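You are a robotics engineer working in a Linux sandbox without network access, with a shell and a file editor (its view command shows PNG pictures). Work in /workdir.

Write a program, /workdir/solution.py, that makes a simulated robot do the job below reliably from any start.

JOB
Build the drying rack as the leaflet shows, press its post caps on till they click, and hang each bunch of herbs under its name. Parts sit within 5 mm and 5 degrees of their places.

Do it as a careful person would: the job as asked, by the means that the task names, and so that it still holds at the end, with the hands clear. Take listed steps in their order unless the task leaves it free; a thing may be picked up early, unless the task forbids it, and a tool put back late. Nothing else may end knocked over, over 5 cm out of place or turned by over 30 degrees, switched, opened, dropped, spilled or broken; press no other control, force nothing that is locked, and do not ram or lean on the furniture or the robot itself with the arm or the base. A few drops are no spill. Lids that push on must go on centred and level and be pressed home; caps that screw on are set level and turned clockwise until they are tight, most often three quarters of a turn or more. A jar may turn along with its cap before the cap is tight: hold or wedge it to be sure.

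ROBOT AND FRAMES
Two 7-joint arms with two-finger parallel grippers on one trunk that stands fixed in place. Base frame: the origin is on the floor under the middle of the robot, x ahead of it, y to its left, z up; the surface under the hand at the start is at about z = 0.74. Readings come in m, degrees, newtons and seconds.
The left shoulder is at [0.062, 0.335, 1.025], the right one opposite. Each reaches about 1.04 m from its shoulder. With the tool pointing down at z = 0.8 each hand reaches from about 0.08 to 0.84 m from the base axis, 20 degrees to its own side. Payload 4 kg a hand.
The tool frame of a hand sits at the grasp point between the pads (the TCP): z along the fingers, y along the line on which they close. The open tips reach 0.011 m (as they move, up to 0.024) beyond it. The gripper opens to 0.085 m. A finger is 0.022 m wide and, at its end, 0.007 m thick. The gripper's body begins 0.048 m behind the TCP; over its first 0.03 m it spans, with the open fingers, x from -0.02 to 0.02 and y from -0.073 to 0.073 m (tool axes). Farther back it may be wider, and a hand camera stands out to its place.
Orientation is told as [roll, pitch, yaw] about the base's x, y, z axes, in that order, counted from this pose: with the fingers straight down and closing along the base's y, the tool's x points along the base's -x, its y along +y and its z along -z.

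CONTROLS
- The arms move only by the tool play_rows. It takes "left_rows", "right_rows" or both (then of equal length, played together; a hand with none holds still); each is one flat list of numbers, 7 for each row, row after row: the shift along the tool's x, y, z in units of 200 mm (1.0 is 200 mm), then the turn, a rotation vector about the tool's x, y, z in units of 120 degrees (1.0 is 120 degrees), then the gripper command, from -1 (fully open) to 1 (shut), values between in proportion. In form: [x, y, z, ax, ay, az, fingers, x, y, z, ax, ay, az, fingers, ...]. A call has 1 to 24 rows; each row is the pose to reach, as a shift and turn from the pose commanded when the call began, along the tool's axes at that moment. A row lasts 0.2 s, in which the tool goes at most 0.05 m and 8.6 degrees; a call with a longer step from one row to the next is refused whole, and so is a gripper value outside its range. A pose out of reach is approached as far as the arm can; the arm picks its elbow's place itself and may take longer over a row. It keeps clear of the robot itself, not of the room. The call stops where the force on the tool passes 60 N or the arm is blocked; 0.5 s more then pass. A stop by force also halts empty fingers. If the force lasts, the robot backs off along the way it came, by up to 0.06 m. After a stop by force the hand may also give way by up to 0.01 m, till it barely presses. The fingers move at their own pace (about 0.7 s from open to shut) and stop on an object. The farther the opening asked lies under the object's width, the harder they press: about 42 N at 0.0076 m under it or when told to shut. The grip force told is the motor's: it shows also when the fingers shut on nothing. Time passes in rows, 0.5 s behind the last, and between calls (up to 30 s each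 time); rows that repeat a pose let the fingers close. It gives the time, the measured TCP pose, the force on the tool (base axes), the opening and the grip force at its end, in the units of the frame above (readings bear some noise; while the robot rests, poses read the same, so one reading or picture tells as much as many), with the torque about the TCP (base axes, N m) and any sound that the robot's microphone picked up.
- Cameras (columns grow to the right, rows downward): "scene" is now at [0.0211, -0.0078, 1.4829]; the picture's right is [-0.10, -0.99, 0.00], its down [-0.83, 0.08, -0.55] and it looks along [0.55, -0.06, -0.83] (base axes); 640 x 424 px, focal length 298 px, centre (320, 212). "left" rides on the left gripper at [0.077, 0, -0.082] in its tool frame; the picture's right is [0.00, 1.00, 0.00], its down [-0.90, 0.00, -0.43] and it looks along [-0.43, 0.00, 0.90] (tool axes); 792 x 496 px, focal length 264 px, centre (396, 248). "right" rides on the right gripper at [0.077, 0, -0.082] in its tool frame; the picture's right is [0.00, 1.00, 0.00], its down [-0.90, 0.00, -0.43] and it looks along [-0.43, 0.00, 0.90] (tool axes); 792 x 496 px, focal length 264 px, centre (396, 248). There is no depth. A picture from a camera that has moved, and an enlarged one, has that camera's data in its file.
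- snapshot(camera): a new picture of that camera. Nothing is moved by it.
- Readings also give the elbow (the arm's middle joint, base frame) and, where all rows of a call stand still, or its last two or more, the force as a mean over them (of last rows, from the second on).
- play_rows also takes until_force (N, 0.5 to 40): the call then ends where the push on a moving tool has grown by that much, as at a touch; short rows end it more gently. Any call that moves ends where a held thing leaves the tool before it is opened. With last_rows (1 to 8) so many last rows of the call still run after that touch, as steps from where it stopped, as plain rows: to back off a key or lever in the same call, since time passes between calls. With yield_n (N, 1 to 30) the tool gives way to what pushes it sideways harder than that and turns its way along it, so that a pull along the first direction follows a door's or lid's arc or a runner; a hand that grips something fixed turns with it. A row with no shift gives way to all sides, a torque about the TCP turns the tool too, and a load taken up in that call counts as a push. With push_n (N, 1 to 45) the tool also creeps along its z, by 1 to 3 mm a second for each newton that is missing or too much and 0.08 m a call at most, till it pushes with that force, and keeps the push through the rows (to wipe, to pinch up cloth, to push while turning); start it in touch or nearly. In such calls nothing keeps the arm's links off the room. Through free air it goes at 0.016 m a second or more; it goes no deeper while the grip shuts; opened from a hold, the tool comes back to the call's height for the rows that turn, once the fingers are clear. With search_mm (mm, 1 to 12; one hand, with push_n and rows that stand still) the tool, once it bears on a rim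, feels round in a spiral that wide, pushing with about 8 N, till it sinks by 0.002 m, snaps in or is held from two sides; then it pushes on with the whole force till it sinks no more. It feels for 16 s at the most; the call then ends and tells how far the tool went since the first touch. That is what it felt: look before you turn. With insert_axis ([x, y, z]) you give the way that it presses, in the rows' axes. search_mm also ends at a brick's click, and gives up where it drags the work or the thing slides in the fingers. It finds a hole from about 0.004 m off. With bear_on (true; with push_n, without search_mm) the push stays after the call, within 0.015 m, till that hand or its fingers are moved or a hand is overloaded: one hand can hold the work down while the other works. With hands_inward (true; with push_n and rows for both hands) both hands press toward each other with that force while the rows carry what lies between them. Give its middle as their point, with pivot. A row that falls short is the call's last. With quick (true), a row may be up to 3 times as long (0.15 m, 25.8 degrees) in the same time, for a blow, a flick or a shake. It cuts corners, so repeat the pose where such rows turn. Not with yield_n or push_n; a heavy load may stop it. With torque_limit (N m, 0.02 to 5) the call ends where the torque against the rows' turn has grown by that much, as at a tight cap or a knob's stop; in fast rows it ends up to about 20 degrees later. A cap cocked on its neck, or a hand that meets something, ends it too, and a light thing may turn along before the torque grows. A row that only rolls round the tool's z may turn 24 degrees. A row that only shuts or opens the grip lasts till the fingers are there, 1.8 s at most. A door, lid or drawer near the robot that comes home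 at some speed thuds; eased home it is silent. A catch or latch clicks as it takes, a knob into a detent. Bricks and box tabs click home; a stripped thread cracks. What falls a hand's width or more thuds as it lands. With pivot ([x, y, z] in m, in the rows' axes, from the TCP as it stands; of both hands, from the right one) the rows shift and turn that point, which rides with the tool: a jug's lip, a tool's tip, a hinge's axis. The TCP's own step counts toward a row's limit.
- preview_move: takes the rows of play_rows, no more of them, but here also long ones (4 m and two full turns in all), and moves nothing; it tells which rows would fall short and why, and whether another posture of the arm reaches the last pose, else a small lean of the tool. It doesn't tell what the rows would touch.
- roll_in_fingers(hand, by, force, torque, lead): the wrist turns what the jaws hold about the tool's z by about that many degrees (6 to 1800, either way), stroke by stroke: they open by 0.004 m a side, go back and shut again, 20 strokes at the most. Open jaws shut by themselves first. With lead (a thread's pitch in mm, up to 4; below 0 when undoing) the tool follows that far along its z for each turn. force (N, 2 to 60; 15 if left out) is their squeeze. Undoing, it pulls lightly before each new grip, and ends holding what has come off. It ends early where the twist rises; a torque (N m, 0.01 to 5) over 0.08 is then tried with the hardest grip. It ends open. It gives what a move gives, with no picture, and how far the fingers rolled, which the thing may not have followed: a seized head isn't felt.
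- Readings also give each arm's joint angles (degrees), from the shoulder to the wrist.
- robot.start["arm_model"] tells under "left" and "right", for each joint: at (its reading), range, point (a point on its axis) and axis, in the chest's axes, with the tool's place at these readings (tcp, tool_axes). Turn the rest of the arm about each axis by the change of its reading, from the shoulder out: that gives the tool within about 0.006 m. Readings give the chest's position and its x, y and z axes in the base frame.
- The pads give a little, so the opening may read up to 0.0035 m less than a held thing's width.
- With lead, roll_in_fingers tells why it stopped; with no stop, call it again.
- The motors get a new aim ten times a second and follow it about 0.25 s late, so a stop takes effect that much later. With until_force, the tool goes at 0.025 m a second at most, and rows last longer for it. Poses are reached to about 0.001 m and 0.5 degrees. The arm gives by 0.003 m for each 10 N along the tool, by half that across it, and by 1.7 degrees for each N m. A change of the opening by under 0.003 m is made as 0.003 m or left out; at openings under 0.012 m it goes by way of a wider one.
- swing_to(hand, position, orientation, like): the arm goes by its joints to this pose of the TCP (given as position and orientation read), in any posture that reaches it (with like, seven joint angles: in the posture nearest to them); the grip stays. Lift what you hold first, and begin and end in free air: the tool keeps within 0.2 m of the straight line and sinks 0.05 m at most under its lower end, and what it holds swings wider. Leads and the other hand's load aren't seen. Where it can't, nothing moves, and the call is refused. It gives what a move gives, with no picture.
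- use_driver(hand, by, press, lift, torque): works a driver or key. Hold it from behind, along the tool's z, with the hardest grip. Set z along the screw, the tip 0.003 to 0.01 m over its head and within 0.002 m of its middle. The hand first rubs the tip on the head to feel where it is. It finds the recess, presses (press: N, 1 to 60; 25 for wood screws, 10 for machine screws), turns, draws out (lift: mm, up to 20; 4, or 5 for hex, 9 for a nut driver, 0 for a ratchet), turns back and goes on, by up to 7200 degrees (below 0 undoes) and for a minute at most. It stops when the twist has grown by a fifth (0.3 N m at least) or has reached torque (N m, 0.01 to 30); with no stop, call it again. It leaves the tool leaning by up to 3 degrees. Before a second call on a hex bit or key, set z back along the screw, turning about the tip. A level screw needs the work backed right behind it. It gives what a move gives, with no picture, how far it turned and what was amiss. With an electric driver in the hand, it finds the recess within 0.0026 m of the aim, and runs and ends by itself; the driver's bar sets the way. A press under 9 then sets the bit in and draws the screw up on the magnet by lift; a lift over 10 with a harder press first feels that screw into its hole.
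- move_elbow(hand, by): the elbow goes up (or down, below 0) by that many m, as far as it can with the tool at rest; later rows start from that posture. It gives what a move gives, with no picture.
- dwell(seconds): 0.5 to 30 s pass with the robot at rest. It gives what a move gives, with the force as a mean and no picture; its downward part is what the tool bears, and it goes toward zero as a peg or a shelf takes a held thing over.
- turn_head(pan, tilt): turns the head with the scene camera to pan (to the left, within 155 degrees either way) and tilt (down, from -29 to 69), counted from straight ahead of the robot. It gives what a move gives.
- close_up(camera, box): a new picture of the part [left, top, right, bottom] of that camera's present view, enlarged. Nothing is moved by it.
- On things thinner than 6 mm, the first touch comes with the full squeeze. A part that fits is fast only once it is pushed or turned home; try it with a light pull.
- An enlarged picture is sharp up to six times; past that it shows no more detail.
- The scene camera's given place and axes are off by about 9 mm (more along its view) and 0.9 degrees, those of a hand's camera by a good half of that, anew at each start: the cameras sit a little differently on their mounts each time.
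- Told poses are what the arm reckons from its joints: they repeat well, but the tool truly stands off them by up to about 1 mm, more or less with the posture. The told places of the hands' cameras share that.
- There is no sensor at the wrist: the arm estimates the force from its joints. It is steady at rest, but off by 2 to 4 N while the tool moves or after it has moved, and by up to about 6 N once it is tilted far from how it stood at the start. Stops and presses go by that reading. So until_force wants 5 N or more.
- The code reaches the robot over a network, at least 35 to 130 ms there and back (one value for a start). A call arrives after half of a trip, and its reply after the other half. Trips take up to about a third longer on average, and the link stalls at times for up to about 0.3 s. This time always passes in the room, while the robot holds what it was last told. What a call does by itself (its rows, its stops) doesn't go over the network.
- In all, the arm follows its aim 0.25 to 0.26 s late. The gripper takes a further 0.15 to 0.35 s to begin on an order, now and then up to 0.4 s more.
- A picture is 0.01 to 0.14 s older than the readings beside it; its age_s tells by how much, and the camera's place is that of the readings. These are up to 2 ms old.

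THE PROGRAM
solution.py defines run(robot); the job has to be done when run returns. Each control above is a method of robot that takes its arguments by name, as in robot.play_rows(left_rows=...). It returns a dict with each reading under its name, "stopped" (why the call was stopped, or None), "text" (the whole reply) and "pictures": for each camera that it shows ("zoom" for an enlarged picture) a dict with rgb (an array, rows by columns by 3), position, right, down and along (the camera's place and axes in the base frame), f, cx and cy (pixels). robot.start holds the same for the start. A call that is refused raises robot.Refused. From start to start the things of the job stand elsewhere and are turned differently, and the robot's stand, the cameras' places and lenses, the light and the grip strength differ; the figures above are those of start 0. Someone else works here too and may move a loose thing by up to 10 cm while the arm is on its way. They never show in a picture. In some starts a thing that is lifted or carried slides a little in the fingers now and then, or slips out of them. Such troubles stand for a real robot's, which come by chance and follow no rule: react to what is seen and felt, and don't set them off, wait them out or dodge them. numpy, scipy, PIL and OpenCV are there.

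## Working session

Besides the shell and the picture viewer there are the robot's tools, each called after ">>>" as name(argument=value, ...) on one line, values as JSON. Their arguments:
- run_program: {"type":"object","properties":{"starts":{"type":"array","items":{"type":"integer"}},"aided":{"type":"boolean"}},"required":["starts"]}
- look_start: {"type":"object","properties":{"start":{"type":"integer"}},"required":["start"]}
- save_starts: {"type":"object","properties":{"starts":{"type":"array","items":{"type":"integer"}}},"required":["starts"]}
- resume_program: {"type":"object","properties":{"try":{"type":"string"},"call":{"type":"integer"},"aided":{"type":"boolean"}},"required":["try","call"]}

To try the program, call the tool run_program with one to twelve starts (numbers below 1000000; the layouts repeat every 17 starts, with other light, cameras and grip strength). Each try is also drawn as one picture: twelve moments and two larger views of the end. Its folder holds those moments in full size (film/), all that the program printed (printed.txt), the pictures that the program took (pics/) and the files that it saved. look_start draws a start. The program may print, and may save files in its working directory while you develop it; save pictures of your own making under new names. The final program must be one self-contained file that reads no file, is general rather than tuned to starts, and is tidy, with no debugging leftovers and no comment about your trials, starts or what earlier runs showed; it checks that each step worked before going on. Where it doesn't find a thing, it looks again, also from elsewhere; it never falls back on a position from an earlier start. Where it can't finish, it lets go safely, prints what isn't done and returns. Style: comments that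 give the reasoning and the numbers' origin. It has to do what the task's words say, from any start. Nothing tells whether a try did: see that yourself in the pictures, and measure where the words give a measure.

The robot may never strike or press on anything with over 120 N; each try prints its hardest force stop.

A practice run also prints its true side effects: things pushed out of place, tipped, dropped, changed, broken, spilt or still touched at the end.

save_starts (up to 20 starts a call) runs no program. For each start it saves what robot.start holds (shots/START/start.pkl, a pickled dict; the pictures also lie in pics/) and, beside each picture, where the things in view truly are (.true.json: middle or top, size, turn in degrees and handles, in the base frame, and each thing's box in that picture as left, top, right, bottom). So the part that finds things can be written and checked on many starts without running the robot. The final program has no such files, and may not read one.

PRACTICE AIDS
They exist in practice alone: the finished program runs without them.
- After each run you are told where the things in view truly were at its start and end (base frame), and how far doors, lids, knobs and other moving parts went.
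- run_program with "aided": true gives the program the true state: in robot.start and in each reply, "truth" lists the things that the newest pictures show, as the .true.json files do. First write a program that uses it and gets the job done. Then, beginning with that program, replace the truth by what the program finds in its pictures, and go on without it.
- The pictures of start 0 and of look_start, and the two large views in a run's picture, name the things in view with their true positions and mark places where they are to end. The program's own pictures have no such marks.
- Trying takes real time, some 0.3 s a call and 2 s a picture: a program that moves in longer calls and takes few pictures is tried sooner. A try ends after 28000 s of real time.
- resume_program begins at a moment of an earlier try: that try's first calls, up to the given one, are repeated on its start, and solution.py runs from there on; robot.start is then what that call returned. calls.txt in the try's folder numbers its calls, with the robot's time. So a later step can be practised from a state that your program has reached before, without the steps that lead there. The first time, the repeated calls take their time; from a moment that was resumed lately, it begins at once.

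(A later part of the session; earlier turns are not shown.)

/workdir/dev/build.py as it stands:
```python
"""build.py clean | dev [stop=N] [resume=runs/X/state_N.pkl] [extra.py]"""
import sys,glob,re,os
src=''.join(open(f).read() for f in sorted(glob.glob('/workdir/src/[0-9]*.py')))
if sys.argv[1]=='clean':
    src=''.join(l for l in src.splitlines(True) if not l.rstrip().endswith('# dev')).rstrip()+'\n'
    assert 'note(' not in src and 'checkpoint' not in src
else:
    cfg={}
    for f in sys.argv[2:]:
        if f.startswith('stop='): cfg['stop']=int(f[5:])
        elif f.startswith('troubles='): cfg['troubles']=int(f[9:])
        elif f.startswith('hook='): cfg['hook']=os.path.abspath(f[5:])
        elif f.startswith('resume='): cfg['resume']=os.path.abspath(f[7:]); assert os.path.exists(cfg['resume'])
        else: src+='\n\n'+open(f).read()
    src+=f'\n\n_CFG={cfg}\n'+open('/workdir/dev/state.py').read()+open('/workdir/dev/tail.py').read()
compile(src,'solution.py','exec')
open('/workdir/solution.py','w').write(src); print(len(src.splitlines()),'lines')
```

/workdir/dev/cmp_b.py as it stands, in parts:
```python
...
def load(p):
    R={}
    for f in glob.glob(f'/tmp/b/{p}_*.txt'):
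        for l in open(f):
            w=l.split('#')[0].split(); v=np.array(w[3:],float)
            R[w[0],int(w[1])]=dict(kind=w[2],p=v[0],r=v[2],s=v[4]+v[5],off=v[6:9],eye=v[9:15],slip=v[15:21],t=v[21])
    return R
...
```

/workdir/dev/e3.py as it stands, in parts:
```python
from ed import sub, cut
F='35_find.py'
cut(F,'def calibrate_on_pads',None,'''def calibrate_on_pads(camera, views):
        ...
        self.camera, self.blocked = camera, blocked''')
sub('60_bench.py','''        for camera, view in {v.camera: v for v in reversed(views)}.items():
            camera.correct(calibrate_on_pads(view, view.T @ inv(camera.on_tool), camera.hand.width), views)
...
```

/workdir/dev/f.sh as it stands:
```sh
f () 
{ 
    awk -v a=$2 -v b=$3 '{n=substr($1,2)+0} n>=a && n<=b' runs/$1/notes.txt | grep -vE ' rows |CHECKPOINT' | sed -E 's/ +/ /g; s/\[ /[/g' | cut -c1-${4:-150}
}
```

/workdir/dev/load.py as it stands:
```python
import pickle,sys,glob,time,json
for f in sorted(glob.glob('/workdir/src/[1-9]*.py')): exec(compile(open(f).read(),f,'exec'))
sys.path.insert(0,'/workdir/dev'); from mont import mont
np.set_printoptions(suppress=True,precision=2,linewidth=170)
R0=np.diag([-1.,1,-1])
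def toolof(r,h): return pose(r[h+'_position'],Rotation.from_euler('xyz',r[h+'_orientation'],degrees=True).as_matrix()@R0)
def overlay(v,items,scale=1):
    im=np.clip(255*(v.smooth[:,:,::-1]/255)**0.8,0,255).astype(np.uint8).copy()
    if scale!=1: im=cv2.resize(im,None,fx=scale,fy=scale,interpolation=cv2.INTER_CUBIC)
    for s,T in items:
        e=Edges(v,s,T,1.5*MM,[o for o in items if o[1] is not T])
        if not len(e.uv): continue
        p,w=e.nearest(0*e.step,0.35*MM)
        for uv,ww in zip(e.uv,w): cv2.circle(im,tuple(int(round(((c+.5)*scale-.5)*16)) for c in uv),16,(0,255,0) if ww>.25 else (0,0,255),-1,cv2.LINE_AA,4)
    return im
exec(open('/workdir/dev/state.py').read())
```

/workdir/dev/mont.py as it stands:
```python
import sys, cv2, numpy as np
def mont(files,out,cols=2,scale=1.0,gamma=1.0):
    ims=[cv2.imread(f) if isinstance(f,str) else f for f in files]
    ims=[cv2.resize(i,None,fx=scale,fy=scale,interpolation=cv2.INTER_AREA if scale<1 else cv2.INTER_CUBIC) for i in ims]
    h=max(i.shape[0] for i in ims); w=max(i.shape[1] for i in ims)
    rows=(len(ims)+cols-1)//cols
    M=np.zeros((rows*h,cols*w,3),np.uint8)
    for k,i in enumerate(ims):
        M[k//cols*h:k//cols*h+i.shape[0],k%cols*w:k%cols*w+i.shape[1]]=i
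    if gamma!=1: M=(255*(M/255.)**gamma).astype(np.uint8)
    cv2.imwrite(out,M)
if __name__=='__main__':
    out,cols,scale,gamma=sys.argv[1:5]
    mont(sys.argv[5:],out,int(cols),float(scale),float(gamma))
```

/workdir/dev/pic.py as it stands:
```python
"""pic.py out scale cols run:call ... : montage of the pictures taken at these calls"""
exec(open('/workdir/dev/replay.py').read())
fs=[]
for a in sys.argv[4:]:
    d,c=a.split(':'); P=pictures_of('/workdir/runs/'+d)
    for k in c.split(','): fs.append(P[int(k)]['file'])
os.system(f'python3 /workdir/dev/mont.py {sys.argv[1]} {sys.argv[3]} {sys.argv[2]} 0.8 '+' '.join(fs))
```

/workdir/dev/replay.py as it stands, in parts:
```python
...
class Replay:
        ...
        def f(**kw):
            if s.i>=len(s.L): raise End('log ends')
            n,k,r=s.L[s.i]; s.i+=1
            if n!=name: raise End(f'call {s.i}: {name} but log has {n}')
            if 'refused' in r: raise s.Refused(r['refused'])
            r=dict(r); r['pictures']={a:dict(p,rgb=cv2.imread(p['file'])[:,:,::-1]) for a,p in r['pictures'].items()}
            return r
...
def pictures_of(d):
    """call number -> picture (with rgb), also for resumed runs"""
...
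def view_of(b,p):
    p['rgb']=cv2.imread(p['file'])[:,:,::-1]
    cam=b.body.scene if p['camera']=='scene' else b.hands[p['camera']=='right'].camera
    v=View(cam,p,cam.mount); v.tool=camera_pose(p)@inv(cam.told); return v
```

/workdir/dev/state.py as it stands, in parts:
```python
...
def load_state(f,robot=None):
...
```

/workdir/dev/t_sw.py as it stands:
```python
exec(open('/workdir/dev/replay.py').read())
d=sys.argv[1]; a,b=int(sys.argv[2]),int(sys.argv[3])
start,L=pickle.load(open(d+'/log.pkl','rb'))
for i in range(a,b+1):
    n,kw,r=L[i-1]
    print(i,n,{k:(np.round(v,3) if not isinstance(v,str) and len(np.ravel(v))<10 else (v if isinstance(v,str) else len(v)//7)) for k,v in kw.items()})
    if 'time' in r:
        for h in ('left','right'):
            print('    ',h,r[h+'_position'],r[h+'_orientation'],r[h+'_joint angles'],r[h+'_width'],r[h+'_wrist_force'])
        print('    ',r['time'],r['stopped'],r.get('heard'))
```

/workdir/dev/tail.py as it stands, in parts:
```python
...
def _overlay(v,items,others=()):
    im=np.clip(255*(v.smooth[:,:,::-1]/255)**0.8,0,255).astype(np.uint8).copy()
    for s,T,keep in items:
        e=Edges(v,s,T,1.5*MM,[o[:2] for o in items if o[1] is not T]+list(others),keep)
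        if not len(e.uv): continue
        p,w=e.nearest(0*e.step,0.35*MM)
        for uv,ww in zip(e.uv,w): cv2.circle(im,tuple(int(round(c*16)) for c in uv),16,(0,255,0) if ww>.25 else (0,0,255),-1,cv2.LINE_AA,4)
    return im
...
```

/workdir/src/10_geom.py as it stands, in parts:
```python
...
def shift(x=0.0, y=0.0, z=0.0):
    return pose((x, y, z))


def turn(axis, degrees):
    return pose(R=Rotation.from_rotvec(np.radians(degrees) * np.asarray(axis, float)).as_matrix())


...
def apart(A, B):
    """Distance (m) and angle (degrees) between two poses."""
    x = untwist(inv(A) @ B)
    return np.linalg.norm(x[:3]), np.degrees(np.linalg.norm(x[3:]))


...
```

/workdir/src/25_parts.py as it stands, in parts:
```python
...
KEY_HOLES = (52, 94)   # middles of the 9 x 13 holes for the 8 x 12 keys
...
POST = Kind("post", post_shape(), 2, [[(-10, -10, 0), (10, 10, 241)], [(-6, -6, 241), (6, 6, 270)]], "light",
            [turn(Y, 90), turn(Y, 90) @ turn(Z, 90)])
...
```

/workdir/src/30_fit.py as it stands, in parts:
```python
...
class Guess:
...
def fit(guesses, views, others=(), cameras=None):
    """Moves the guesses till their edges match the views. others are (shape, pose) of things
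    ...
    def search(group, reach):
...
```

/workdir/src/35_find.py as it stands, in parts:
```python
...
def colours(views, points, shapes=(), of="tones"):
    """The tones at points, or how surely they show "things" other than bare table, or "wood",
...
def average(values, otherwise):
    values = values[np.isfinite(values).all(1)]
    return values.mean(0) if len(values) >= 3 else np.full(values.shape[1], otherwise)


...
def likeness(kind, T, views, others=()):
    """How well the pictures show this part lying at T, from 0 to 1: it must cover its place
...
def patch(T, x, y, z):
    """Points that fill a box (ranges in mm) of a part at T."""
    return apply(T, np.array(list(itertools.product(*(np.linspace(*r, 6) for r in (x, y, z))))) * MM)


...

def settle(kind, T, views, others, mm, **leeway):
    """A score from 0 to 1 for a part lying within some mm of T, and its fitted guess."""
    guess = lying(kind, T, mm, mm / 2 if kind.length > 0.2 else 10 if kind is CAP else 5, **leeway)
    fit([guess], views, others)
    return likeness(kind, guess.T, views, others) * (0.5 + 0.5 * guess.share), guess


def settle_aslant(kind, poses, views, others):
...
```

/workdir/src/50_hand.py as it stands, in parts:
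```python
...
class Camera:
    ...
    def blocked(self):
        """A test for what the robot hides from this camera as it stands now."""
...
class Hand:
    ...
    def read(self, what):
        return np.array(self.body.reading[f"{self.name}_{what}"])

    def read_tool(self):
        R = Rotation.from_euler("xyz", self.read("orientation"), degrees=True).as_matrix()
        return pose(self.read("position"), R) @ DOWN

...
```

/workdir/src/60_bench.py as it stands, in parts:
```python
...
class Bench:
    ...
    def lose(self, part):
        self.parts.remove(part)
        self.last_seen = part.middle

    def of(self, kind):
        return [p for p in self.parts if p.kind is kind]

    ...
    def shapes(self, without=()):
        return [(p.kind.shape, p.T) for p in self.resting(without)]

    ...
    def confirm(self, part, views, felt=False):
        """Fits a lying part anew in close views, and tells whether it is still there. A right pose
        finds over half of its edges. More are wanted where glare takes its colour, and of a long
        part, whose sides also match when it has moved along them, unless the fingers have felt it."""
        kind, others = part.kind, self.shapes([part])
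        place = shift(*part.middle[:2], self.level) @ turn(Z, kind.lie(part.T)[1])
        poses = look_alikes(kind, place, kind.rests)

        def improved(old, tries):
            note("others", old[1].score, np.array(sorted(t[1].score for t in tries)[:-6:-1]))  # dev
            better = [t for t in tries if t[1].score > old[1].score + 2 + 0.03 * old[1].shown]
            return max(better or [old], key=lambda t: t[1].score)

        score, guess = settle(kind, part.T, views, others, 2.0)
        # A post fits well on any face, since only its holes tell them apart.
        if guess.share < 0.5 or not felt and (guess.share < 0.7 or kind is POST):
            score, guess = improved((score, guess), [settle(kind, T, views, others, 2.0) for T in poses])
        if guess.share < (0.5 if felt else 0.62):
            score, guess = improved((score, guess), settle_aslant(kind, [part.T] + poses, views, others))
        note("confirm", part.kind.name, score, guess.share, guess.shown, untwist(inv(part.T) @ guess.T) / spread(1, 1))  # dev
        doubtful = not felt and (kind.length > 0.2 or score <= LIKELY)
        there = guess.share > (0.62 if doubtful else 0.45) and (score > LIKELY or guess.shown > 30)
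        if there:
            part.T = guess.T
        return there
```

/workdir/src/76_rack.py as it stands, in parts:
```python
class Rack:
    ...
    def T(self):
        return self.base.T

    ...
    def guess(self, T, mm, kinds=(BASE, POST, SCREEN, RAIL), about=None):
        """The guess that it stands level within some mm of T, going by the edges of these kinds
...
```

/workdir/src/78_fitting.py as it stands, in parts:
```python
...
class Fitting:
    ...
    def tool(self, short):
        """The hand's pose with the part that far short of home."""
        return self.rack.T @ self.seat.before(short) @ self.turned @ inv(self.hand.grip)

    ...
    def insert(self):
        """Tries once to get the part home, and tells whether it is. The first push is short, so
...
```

View /workdir/pics/m.png

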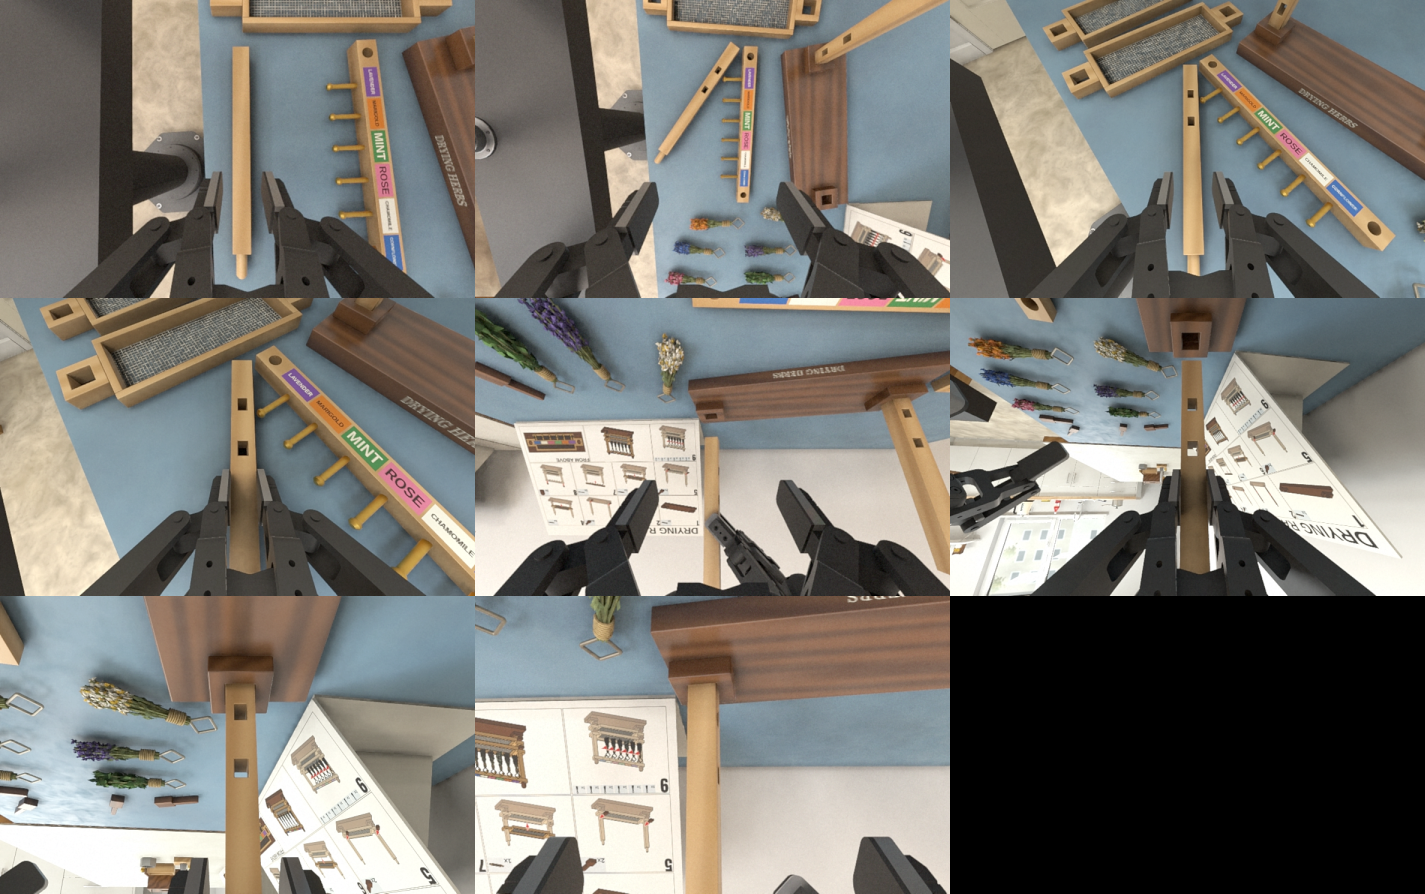

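```bash
cd /workdir; cat dev/t_cf2.py; cat dev/replay.py
```

```text
"""t_cf2.py runs...: replays the close checks before each take, and compares with the notes"""
import os
os.environ['OMP_NUM_THREADS']=os.environ['OPENBLAS_NUM_THREADS']='1'
exec(open('/workdir/dev/replay.py').read())
import re
cv2.setNumThreads(1)
last={}
def note(*a): last[a[0]]=a
def show(*a): pass
for d in sys.argv[1:]:
    start,L=pickle.load(open(d+'/log.pkl','rb')); pics=pictures_of(d)
    notes=[(int(l.split()[0][1:]),l.split()[2:]) for l in open(d+'/notes.txt') if re.match(r'\[\d+ \d+s\] ',l)]
    B=None; state=0
    for n,w in notes:
        if w[0]=='CHECKPOINT': state=n; B=None; felt=False; k=0
        if w[0]=='took': felt=True
        if w[0]=='confirm' and state:
            k+=1
            if k>2: continue
            if B is None: B=load_state(f'{d}/state_{state}.pkl')
            kind=globals()[w[1].upper()]; b=B.bench
            B.body.reading=[r for _,_,r in L[:n] if 'time' in r][-1]
            for h in B.hands: h.tool=h.read_tool()
            v=view_of(B,pics[n]); v.camera.hand.tool=v.tool; v.blocked=v.camera.blocked()
            tcp=(v.tool@shift(z=0.08*(not felt)))[:3,3]
            ps=[p for p in b.of(kind) if not p.seat and np.linalg.norm((p.middle-tcp)[:2])<max(0.05,kind.length/2)]
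            if not ps:
                if kind is not CAP: continue
                ps=[Part(CAP,shift(tcp[0],tcp[1],b.level)@CAP.rests[0])]; b.parts+=ps
            p=min(ps,key=lambda p:np.linalg.norm((p.middle-tcp)[:2])); T0=p.T; last.clear(); t=time.process_time()
            ok=b.confirm(p,[v],felt); c=last['confirm']; ang=apart(T0,p.T)[1]; old=np.array([float(x) for x in re.findall(r'-?\d+\.?\d*',' '.join(w[2:]))])
            oldang=np.linalg.norm(old[6:9])
            flag=(not ok) or ang>8 or oldang>8 or (kind is POST and os.environ.get('P'))
            if flag: print(d[5:],n,kind.name,'felt' if felt else '', ok,round(c[2],2),round(c[3],2),'old',old[1],'ang',round(ang),round(oldang),'tilt',round(np.degrees(np.arccos(p.T[2,2]))),round(heading(p.T[:,2])),last.get('others',(0,0,0))[1:] and np.round(np.r_[last.get('others',(0,0,0))[1:]],0),round(time.process_time()-t,1),flush=True)
exec(open('/workdir/dev/load.py').read())
import os
def note(*a): print(*[round(float(x),2) if isinstance(x,(float,np.floating)) else x for x in a],flush=True)
class End(Exception): pass
def load_run(d):
    start,L=pickle.load(open(d+'/log.pkl','rb'))
    for k,p in start['pictures'].items(): p['rgb']=cv2.imread(f'{d}/pics/000_{k}.png')[:,:,::-1]
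    files=[f for f in sorted(glob.glob(d+'/pics/*.png'),key=lambda f:(int(f.split('/')[-1].split('_')[0]),f)) if '/000_' not in f]; i=0
    for n,kw,r in L:
        for p in r.get('pictures',{}).values(): p['file']=files[i]; i+=1
    return start,L
class Replay:
    class Refused(Exception): pass
    def __init__(s,d): s.start,s.L=load_run(d); s.i=0
    def __getattr__(s,name):
        def f(**kw):
            if s.i>=len(s.L): raise End('log ends')
            n,k,r=s.L[s.i]; s.i+=1
            if n!=name: raise End(f'call {s.i}: {name} but log has {n}')
            if 'refused' in r: raise s.Refused(r['refused'])
            r=dict(r); r['pictures']={a:dict(p,rgb=cv2.imread(p['file'])[:,:,::-1]) for a,p in r['pictures'].items()}
            return r
        return f
def all_views(d):
    """every picture of a run as a View, with the body's state at that moment"""
    R=Replay(d); body=Body(R); out=[]
    for n,kw,r in R.L:
        if 'refused' in r: R.i+=1; continue
        if n in('snapshot','close_up'):
            cam=body.scene if kw['camera']=='scene' else body.hands[kw['camera']=='right'].camera
            rep=body.call(n); p=list(rep['pictures'].values())[0]
            if cam.hand: cam.hand.tool=camera_pose(p)@inv(cam.told)
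            v=View(cam,p,np.eye(4),cam.blocked()); v.tool=cam.hand.tool if cam.hand else None; v.width=cam.hand.width if cam.hand else None; v.call=R.i; out.append(v)
        else: body.call(n)
    return body,out
def pictures_of(d):
    """call number -> picture (with rgb), also for resumed runs"""
    start,L=pickle.load(open(d+'/log.pkl','rb'))
    files=sorted(glob.glob(d+'/pics/*.png'),key=lambda f:(int(f.split('/')[-1].split('_')[0]),f)); n=sum(len(r.get('pictures',{})) for _,_,r in L); files=files[len(files)-n:]
    base=int(open(d+'/printed.txt').read().split("'base': ")[1].split(',')[0].split('}')[0]) if "'base'" in open(d+'/printed.txt').read() else 0
    pics={}; i=0
    for k,(n,kw,r) in enumerate(L):
        for p in r.get('pictures',{}).values():
            p['file']=files[i]; p['camera']=kw.get('camera'); pics[k+base+1]=p; i+=1
    return pics
def view_of(b,p):
    p['rgb']=cv2.imread(p['file'])[:,:,::-1]
    cam=b.body.scene if p['camera']=='scene' else b.hands[p['camera']=='right'].camera
    v=View(cam,p,cam.mount); v.tool=camera_pose(p)@inv(cam.told); return v
```

```bash
cd /workdir; cat > dev/t_hole.py <<'EOF'
import os
os.environ['OMP_NUM_THREADS']=os.environ['OPENBLAS_NUM_THREADS']='1'
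exec(open('/workdir/dev/replay.py').read())
import re
cv2.setNumThreads(1)
def note(*a): pass
def show(*a): pass
def contrast(T,views):
    up=T if abs(T[2,1])>abs(T[2,0]) else T@turn(Z,90)
    top=10*np.sign(up[2,1])
    L=[average(colours(views,patch(up,(-2.5,2.5),(top,top),(z-4,z+4))),np.nan) for z in (52,94,35,73,111)]
    return np.array(L)[:,0]
for d in sys.argv[1:]:
    start,L=pickle.load(open(d+'/log.pkl','rb')); pics=pictures_of(d)
    notes=[(int(l.split()[0][1:]),l.split()[2:]) for l in open(d+'/notes.txt') if re.match(r'\[\d+ \d+s\] ',l)]
    B=None; state=0; out=[]
    for n,w in notes:
        if w[0]=='CHECKPOINT': state=n; B=None; felt=False; k=0
        if w[0]=='took': felt=True
        if w[0]=='confirm' and state and w[1]=='post':
            k+=1
            if k>2: continue
            if B is None: B=load_state(f'{d}/state_{state}.pkl')
            kind=POST; b=B.bench
            B.body.reading=[r for _,_,r in L[:n] if 'time' in r][-1]
            for h in B.hands: h.tool=h.read_tool()
            v=view_of(B,pics[n]); v.camera.hand.tool=v.tool; v.blocked=v.camera.blocked()
            tcp=(v.tool@shift(z=0.08*(not felt)))[:3,3]
            ps=[p for p in b.of(kind) if not p.seat and np.linalg.norm((p.middle-tcp)[:2])<max(0.05,kind.length/2)]
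            if not ps: continue
            p=min(ps,key=lambda p:np.linalg.norm((p.middle-tcp)[:2]))
            s,g=settle(POST,p.T,[v],b.shapes([p]),2.0)
            c=contrast(g.T,[v]); p.T=g.T
            out.append(f'{n}{"f" if felt else ""}:{g.share:.1f} {np.nanmean(c[2:])-c[0]:.2f},{np.nanmean(c[2:])-c[1]:.2f}')
    print(d[5:],' | '.join(out),flush=True)
EOF
(python3 dev/t_hole.py runs/033_start* > /tmp/h1.txt 2>&1 & python3 dev/t_hole.py runs/027_start* runs/026_start* > /tmp/h2.txt 2>&1; wait); grep -v Warn /tmp/h1.txt /tmp/h2.txt -h | cut -c1-200
```

```text
033_start120 55:0.9 0.01,-0.02 | 59f:0.9 -0.07,0.06
033_start121 104:1.0 -0.00,-0.01 | 108f:0.9 -0.10,0.04
033_start122 59:1.0 -0.01,-0.02 | 63f:0.9 -0.01,-0.01 | 100:1.0 0.00,-0.01 | 104f:1.0 -0.11,0.04
033_start123 86:1.0 -0.00,-0.02 | 90f:0.9 -0.09,0.04
033_start124 52:1.0 -0.03,0.02 | 56f:0.9 -0.14,0.05 | 95:0.7 0.00,-0.11 | 99f:0.4 -0.08,-0.06
033_start125 58:1.0 -0.01,-0.01 | 62f:0.9 -0.16,0.02
033_start126 47:1.0 0.00,-0.02 | 51f:0.9 -0.09,0.03 | 93:1.0 -0.02,0.02 | 97f:0.9 -0.08,0.06
033_start127 56:0.8 0.01,-0.02 | 60f:1.0 -0.12,-0.03
033_start128 74:1.0 0.00,-0.01 | 78f:1.0 -0.10,-0.03 | 87:0.0 -0.14,-0.14 | 91f:0.0 0.01,nan
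033_start129 55f:1.0 -0.03,0.02 | 59f:0.9 -0.13,0.05 | 101:1.0 -0.01,-0.01 | 105f:0.9 -0.13,0.04
033_start130 100:0.8 -0.03,0.02 | 104f:1.0 -0.13,0.06
033_start131 119:0.9 -0.02,0.02 | 123f:0.9 -0.10,0.07
027_start103 59:1.0 0.00,-0.01 | 63f:1.0 -0.08,0.06
027_start104 103:0.9 -0.00,0.01 | 107f:0.9 -0.12,0.01
027_start105 82:0.7 0.00,-0.01 | 86f:1.0 -0.15,0.06
027_start108 61:1.0 0.02,-0.03 | 65f:0.9 -0.10,0.01
027_start110 59:0.9 0.02,-0.03 | 63f:0.5 -0.10,-0.05
027_start111 73:0.9 -0.01,-0.02 | 77f:0.3 -0.12,-0.09
027_start112 60f:1.0 -0.02,0.02 | 64f:0.9 -0.16,0.11 | 101:0.9 -0.02,-0.01 | 105f:0.9 -0.15,0.13
027_start113 90:0.8 -0.02,0.01 | 94f:0.9 -0.11,0.01
026_start71 90:1.0 0.01,-0.02 | 94f:0.9 -0.10,0.06
026_start72 90:1.0 -0.01,-0.01 | 94f:1.0 -0.13,-0.03
026_start73 88:1.0 -0.02,0.02 | 92f:1.0 -0.11,-0.01
026_start75 86:0.9 0.01,-0.02 | 90f:0.9 -0.07,-0.03
026_start80 111:1.0 -0.01,-0.01 | 115f:1.0 -0.06,-0.02
026_start82 84:0.8 -0.02,-0.00 | 88f:1.0 -0.11,0.02
026_start83 85:0.9 -0.02,0.00 | 89f:0.9 -0.11,-0.01
026_start84 84:1.0 -0.00,-0.01 | 88f:1.0 -0.05,-0.01
```

```bash
cd /workdir; cat > dev/t_hole2.py <<'EOF'
exec(open('/workdir/dev/t_hole.py').read().split('for d in sys.argv')[0])
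def note(*a): print(*a)
d='runs/033_start128'
start,L=pickle.load(open(d+'/log.pkl','rb')); pics=pictures_of(d)
B=load_state(d+'/state_80.pkl'); b=B.bench
def V(n):
    B.body.reading=[r for _,_,r in L[:n] if 'time' in r][-1]
    for h in B.hands: h.tool=h.read_tool()
    v=view_of(B,pics[n]); v.camera.hand.tool=v.tool; v.blocked=v.camera.blocked(); return v
for h in B.hands:
    if h.load: p=h.load; h.load=None; b.lose(p)
v=V(83); b.search([v],True); p=[p for p in b.of(POST) if not p.seat][0]
print(p.T[2,:3],p.middle,contrast(p.T,[v]))
ims=[]
for n in (87,91):
    v=V(n)
    print(b.confirm(p,[v],n==91),p.T[2,:3],contrast(p.T,[v]))
    for T in (p.T,p.T@turn(Z,90)):
        s,g=settle(POST,T,[v],b.shapes([p]),2.0); print('  ',g.score,g.share,g.shown)
        im=_overlay(v,[(g.shape,g.T,None)]); ims.append(cv2.resize(im[80:300,320:480],None,fx=2.2,fy=2.2))
cv2.imwrite('pics/m.png',np.hstack(ims))
EOF
sed -n '/^def _overlay/,/return im/p' dev/tail.py > /tmp/ov.py; sed -i "1a exec(open('/tmp/ov.py').read())" dev/t_hole2.py; python3 dev/t_hole2.py
```

```text
post [0.66 0.56 0.49 0.4  0.31 0.26]
[-1. -0. -0.] [0.4  0.06 0.75] [-1.17 -1.33  0.09  0.12  0.15]
others 24.64226097946735 [24.54 24.24 17.08 14.94]
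confirm post 0.9610414204057428 0.9857142857142858 70 [-0.46 -0.11 -0.43 -0.05 -0.01  0.  ]
True [-1. -0.  0.] [-1.04 -1.05  0.08  0.15  0.2 ]
   25.88938390443415 0.9857142857142858 70
   25.844530187980908 0.9473684210526315 76
confirm post 0.9150384368343019 0.9818181818181818 55 [-0.28 -0.4   1.3  -0.18  0.01  0.  ]
True [-1. -0. -0.] [-1.22 -1.55  0.04  0.13  0.07]
   25.062454679307987 0.9818181818181818 55
   24.794379464934828 0.9104477611940298 67
```

View /workdir/pics/m.png

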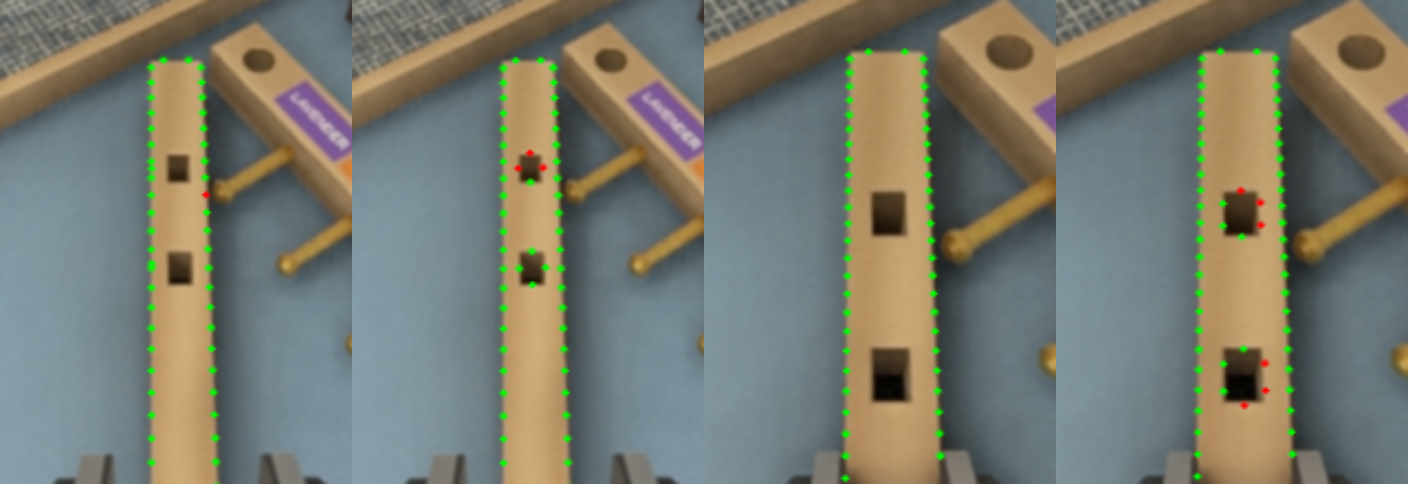

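```bash
cd /workdir; cat > /tmp/e.py <<'EOF'
import sys
sys.path.insert(0,'/workdir/dev'); from ed import sub, cut
sub('35_find.py','''def settle(kind, T, views, others, mm, **leeway):
''','''def on_its_face(T, views, others):
    """A lying post's pose, rolled by a quarter turn if its key holes say so. Its edges look alike on
    any face, but seen from above a hole is darker than the wood by 1, and a plain face even within 0.2."""
    rolled = T @ turn(Z, 90)
    up, sideways = (T, rolled) if abs(T[2, 1]) > abs(T[2, 0]) else (rolled, T)
    top = 10 * np.sign(up[2, 1])
    patches = [np.vstack([patch(up, (-2.5, 2.5), (top, top), (z + beside - 4, z + beside + 4)) for z in KEY_HOLES])
               for beside in (0, -17)]
    holes, wood = (average(colours(views, points, others), np.nan)[0] for points in patches)
    return T if np.isnan(wood - holes) else up if wood - holes > 0.5 else sideways


def settle(kind, T, views, others, mm, **leeway):
''')
sub('35_find.py','''    fit([guess], views, others)
    return likeness(kind, guess.T, views, others) * (0.5''','''    fit([guess], views, others)
    if kind is POST:
        guess.T = on_its_face(guess.T, views, others)
    return likeness(kind, guess.T, views, others) * (0.5''')
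sub('60_bench.py','''        # A post fits well on any face, since only its holes tell them apart.
''','''        # A post matches well even end for end, so its look-alikes are always tried.
''')
EOF
python3 /tmp/e.py; python3 dev/build.py dev troubles=12; python3 dev/t_hole2.py; . dev/f.sh; f 033_start124 40 60; echo; f 033_start124 90 104; echo; f 033_start127 325 362
```

```text
2768 lines
post [0.66 0.56 0.49 0.4  0.31 0.26]
[-0.  1. -0.] [0.4  0.06 0.75] [-1.17 -1.33  0.09  0.12  0.15]
others 24.91545029232008 [24.54 24.24 17.08 14.94]
confirm post 0.951418413543466 0.9605263157894737 76 [-0.05  0.43 -0.37 -0.    0.04  0.  ]
True [-0.  1. -0.] [-1.04 -1.06  0.08  0.15  0.2 ]
   26.120511386274043 0.9473684210526315 76
   25.65287363869945 0.9857142857142858 70
confirm post 0.8746373193441896 0.8955223880597015 67 [-0.44  0.19  1.09  0.01  0.2   0.  ]
True [-0.  1. -0.] [-1.21 -1.54  0.04  0.13  0.07]
   24.491763179717815 0.9104477611940298 67
   24.71435793930148 0.9818181818181818 55
[41 109s] rack 0 0.86 198 [0.11 2.92 -0.74 -0.1 -0.38 -0.59]
[41 109s] fill the left post right 3.27 [0.5 0.1 0.75]
[44 117s] others 32.14 [34.94 32.57 22.18 20.04]
[44 117s] confirm post 0.94 0.99 76 [-0.16 0.4 -0.64 -0. -0.01 -0. ]
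[49 124s] others 12.24 [14.21 11.82 10.03 7.65]
[49 124s] confirm post 0.65 0.63 76 [-0.41 -3.1 0.04 -1.44 -0.01 0. ]
[49 124s] TROUBLE the fingers met something on their way to the post
[49 124s] fill the left post right 3.25 [0.55 0.02 0.75]
[52 127s] others 31.23 [29.37 27. 17.02 14.6 ]
[52 127s] confirm post 0.96 1.0 76 [-0.87 0.28 -0.02 -0.07 0.02 -0. ]
[55 133s] took post 20.1 18.2 [-1.1 -0.8 -1.6]
[56 133s] confirm post 0.92 0.89 65 [-0.53 -0.72 0.79 -0.19 0.03 0. ]
[57 135s] aside rail 48 4.58 [0.6 0.55 0.75]

[90 201s] holds the left post 0.93 191 0.67 [0.02 -0.07 -0.57 -0.23 -0.06 -0.86]
[90 201s] fill the right post left 3.37 [0.5 0.1 0.75]
[95 216s] others 10.92 [7.41 7.06 5.11 4.81]
[95 216s] confirm post 0.68 0.67 66 [-0.37 -0. -0.02 -0.01 -0.01 0. ]
[98 222s] took post 20.1 23.3 [0.7 0.2 1.1]
[99 222s] others -1.17 [-1.1 -1.1 -2.06 -5.59]
[99 222s] others -1.17 []
[99 222s] confirm post 0.51 0.35 54 [-0.02 -0.36 0.01 -0.36 0. -0. ]
[101 228s] TROUBLE the post is not where it lay
[104 232s] post [0.92 0.73 0.43 0.35 0.33 0.27]
[104 232s] fill the right post right 2.3 [0.5 0.02 0.75]

[327 673s] pushed 126.0 136.68 [1. 0.8 2.1]
[329 673s] measure 2 0.62 0.58 43 [0.09 -0.26 0.12 -2.25 0.54 0.25] [0.08 0.03 0.8 0.01 -0.01 0.03] [3.93 -0.39 -6.51]
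[329 673s] reach 128.0 136.76 [-1.19 -0.18 -136.76 -1.92 -0.11 -136.25]
[330 676s] pushed 126.0 136.57 [0.3 0.9 3.2]
[332 676s] measure 2 0.63 0.6 43 [-0.01 -0.03 -0.05 -0.29 0.04 0.01] [-0.05 0.04 -0.08 0. -0.01 0.02] [3.89 -0.43 -6.39]
[332 676s] reach 128.0 136.84 [-1.18 -0.31 -136.84 -1.74 -0.26 -136.27]
[335 681s] measure 2 0.67 0.78 80 [-0.28 0.27 -0.02 2.11 0. -0.25] [-0.14 -0.13 -0.77 -0.01 -0.03 -0.18] [4.05 -0.89 -6.69]
[338 684s] measure 2 0.68 0.73 78 [-0.85 0. 0.18 0.13 0.01 -0.04] [0.61 -0.23 0.38 0.01 0.01 -0.19] [3.07 -1.04 -6.86]
[338 684s] aim 12.0 [0.2 0.56 -0.22 -1.08 0.69 0.01]
[339 689s] TROUBLE the screen sits too askew in the fingers
[339 689s] aside screen 1 4.28 [0.51 0.3 0.75]
[347 712s] confirm screen 0.98 0.97 152 [1.21 1.91 0.23 0. 0.02 -0.17]
[347 712s] fill the upper screen left 3.17 [0.51 0.3 0.75]
[350 715s] confirm screen 0.95 0.9 155 [-0.02 -0.07 0.19 0.04 -0. -0.06]
[353 721s] took screen 8.0 32.5 [0.5 0.3 -0.3]
[354 721s] confirm screen 0.0 0.97 114 [-0.22 0.02 -0.23 0.03 -0.02 0.02]
[358 735s] watch 59 [0.09 0.89 -0.44]
[359 735s] rack 0 0.7 489 [1.77 8.51 -2.14 0.12 -0.01 0.47]
[359 735s] TROUBLE the rack has been moved
```

```bash
cd /workdir; python3 dev/t_sw.py runs/033_start124 43 50 | cut -c1-220; python3 dev/pic.py pics/m.png 0.6 3 033_start124:44,49,95,99,101,104; . dev/f.sh; f 033_start127 305 327
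```

```text
43 play_rows {'right_rows': array([0.  , 0.  , 0.  , 0.  , 0.  , 0.  , 0.39])}
     left [0.3184, 0.5184, 1.0801] [0.0, 0.1, -134.9] [-40.3, 1.4, -4.1, 98.8, 0.1, 79.6, -8.9] 0.024 [1.4, 0.2, -1.5]
     right [0.496, 0.0627, 0.8356] [0.1, 29.8, -89.9] [3.3, 51.3, -43.3, 93.8, 14.0, 28.5, 49.4] 0.0257 [-1.8, 0.2, -1.1]
     116.7 None None
44 snapshot {'camera': 'right'}
45 play_rows {'right_rows': 6}
     left [0.3184, 0.5185, 1.0801] [0.0, 0.1, -134.9] [-40.3, 1.4, -4.1, 98.8, 0.1, 79.6, -8.8] 0.024 [1.4, 0.0, -1.3]
     right [0.4958, 0.0859, 0.7969] [0.0, 29.8, -89.9] [7.7, 55.5, -40.2, 92.3, 15.3, 24.5, 48.2] 0.0257 [-0.5, -0.1, -0.3]
     118.8 None None
46 play_rows {'right_rows': 11, 'until_force': np.int64(9)}
     left [0.3184, 0.5185, 1.0802] [0.0, 0.2, -134.9] [-40.3, 1.4, -4.1, 98.8, 0.1, 79.6, -8.8] 0.024 [1.9, 0.2, -1.6]
     right [0.4993, 0.0956, 0.7852] [0.8, 30.0, -89.8] [9.5, 56.8, -38.9, 91.5, 15.8, 22.8, 47.6] 0.0257 [-1.1, 0.8, -0.1]
     120.9 stopped in row 8 (right hand): the force on the tool changed by as much as was asked; the commanded pose now lies on the row's line, as far along as the tool got None
47 play_rows {'right_rows': array([0.  , 0.  , 0.  , 0.  , 0.  , 0.  , 0.39])}
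     left [0.3184, 0.5185, 1.0801] [0.0, 0.1, -134.9] [-40.3, 1.4, -4.1, 98.8, 0.1, 79.6, -8.8] 0.024 [1.7, -0.2, -1.9]
     right [0.4994, 0.0956, 0.7851] [0.7, 30.0, -89.8] [9.4, 56.8, -38.9, 91.5, 15.8, 22.8, 47.7] 0.0257 [-1.0, 0.9, -0.3]
     121.7 None None
48 play_rows {'right_rows': 6}
     left [0.3184, 0.5184, 1.0801] [0.0, 0.1, -135.0] [-40.3, 1.4, -4.1, 98.8, 0.1, 79.6, -8.9] 0.024 [1.6, 0.2, -1.6]
     right [0.4967, 0.0632, 0.8357] [-0.2, 30.0, -89.9] [3.1, 51.6, -43.7, 93.4, 14.0, 28.9, 49.6] 0.0257 [-0.4, -0.9, -0.8]
     123.5 None None
49 snapshot {'camera': 'right'}
50 play_rows {'right_rows': 6}
     left [0.3184, 0.5184, 1.0801] [0.0, 0.1, -135.0] [-40.3, 1.4, -4.1, 98.8, 0.1, 79.6, -8.9] 0.024 [1.3, 0.6, -1.3]
     right [0.5493, -0.0102, 0.8352] [0.2, 30.0, -84.7] [-7.8, 56.4, -48.6, 86.6, 15.7, 39.8, 62.8] 0.0257 [-0.6, 0.8, -0.2]
     125.8 None None
[306 640s] pushed 126.0 127.9 [0.9 -0.8 1.7]
[308 640s] measure 2 0.73 0.65 51 [0.2 -0.24 -0.04 -2.36 3.35 0.26] [-1.48 -2.49 0.58 -0. -0.01 -0.93] [1.71 0.1 -7.19]
[308 640s] reach 128.0 137.58 [-0.12 0.1 -137.58 -5.06 -0.06 -118.48]
[309 642s] pushed 126.0 135.64 [1.2 -0.5 2.2]
[311 642s] measure 2 0.72 0.49 53 [-0.06 -0.01 -0.09 0.1 0.83 -0.01] [0.14 0.51 -0.12 0. -0.01 -0.08] [1.73 0.14 -7.17]
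[311 642s] reach 128.0 137.98 [0.71 0.13 -137.98 -4.68 -0.27 -115.01]
[314 647s] shifted 83.11 107.05
[314 647s] measure 2 0.71 0.82 68 [1.89 0.22 -2.09 1.78 0.06 -0.43] [-0.4 8.08 -2.7 -0.01 -0.01 1.02] [2.08 -1.71 -1.14]
[319 655s] measure 2 0.69 0.81 77 [0.99 -0.04 0.97 -0.55 -0. 0.13] [-1.9 -6.35 2.42 -0.01 -0.03 0.02] [5.62 0.02 -6.5 ]
[319 655s] aim 12.0 [-5.96 1.54 3.82 -6.32 1.57 2.86]
[323 660s] measure 2 0.69 0.79 62 [-1.08 0.01 0.37 0.08 0.06 0. ] [1.25 0.15 -0.27 0. 0.06 0.03] [4.07 -0.74 -6.86]
[323 660s] aim 4.0 [0.19 -0.38 0.21 -0.03 -0.35 -0.86]
[327 673s] pushed 126.0 136.68 [1. 0.8 2.1]Traceback (most recent call last):
  File "/workdir/dev/pic.py", line 6, in <module>
    for k in c.split(','): fs.append(P[int(k)]['file'])
                                     ~^^^^^^^^
KeyError: 101
```

View /workdir/pics/m.png

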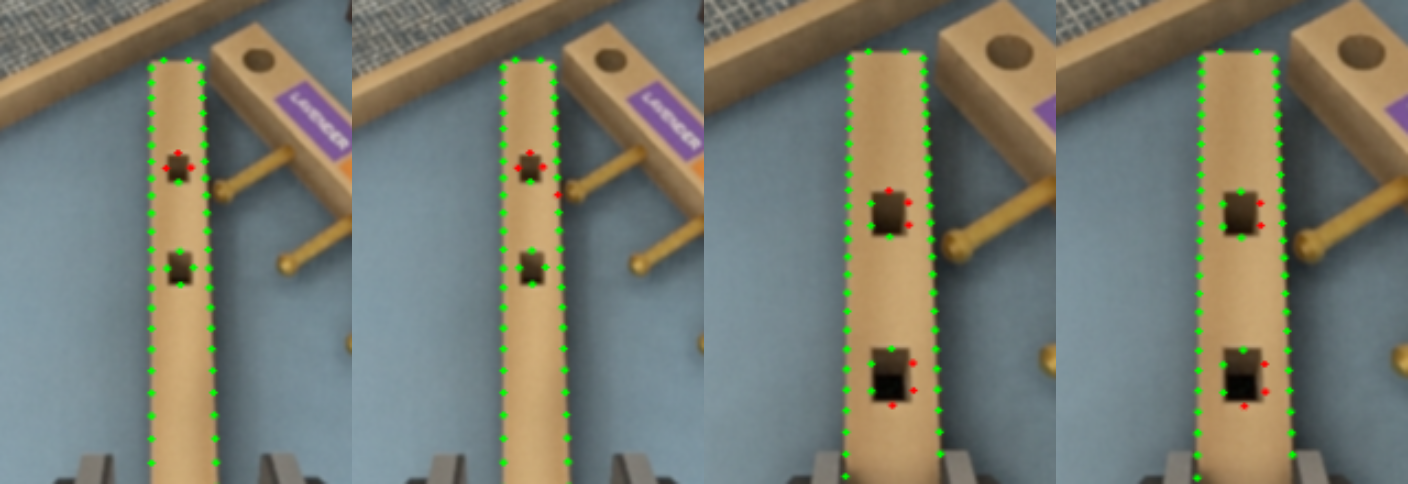

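```bash
cd /workdir; python3 dev/pic.py pics/m.png 0.6 3 033_start124:44,49,95,99,104; . dev/f.sh; f 033_start127 280 306; python3 - <<'EOF'
import cv2,numpy as np,glob
fs=[f'/workdir/runs/033_start127/fit_{n:04d}.jpg' for n in (298,302,308,314)]
import os
fs=[f for f in sorted(glob.glob('/workdir/runs/033_start127/fit_0[23]*.jpg')) if 290<=int(f[-8:-4])<=315]
print([f[-8:-4] for f in fs])
EOF
```

```text
[281 586s] confirm screen 0.97 0.95 152 [-0.61 0.25 0.52 0.02 0.01 -0.04]
[284 592s] took screen 8.0 33.4 [1.2 0.8 -0.4]
[285 592s] confirm screen 0.0 1.0 113 [0.26 0.54 -0.23 0.02 -0.04 0.06]
[291 614s] watch 61 [-0.33 0.9 -0.27]
[292 614s] rack 0 0.66 351 [0.33 -0.4 2.24 0.32 0.09 -0.11]
[294 614s] measure 2 0.7 0.77 91 [-0.2 0.23 -0.32 0.46 0.08 -0.29] [1.15 -3.59 2.18 0.31 0.17 -0.16] [-0.28 -1.22 -1.62]
[298 620s] shifted 99.74 108.3
[298 620s] measure 2 0.69 0.8 76 [-0.49 -0.1 1.33 -0.9 0.01 0.16] [-0.57 -6.18 2.1 0. -0.01 -0.09] [1.89 -0.63 -7.35]
[298 620s] aim 12.0 [-6.44 2.11 2.53 -6.35 2.1 2.63]
[302 627s] measure 2 0.64 0.83 58 [-0.1 -0.02 0.2 -0.11 0. 0.01] [-0.11 0.04 0.25 0.01 0. -0.07] [1.87 -0.37 -7.32]
[302 627s] aim 4.0 [0.25 -0.52 0.48 -0.09 -0.49 0.63]
[306 640s] pushed 126.0 127.9 [0.9 -0.8 1.7]
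['0292', '0294', '0298', '0302', '0308', '0311', '0314']
```

View /workdir/pics/m.png

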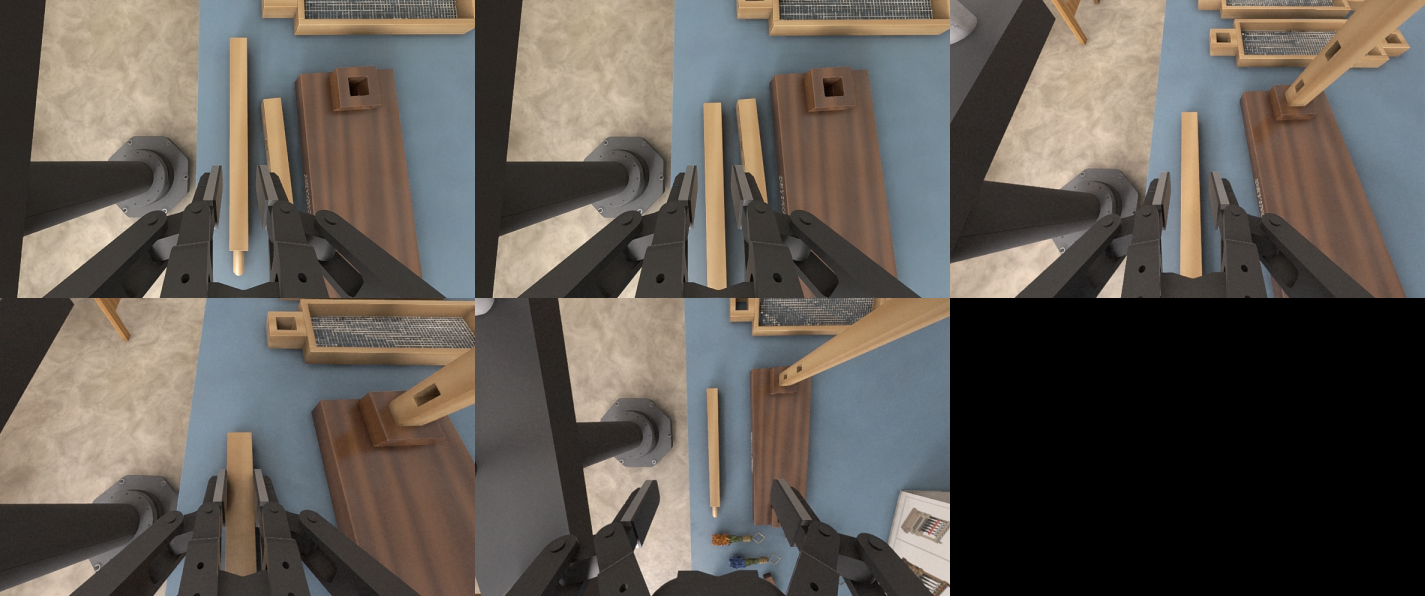

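```bash
cd /workdir; python3 - <<'EOF'
import cv2,numpy as np
ims=[cv2.imread(f'/workdir/runs/033_start127/fit_{n:04d}.jpg') for n in (294,298,308)]
cv2.imwrite('pics/m.png',cv2.resize(np.vstack(ims),None,fx=0.9,fy=0.9,interpolation=cv2.INTER_AREA))
EOF
```

```text
(no output)
```

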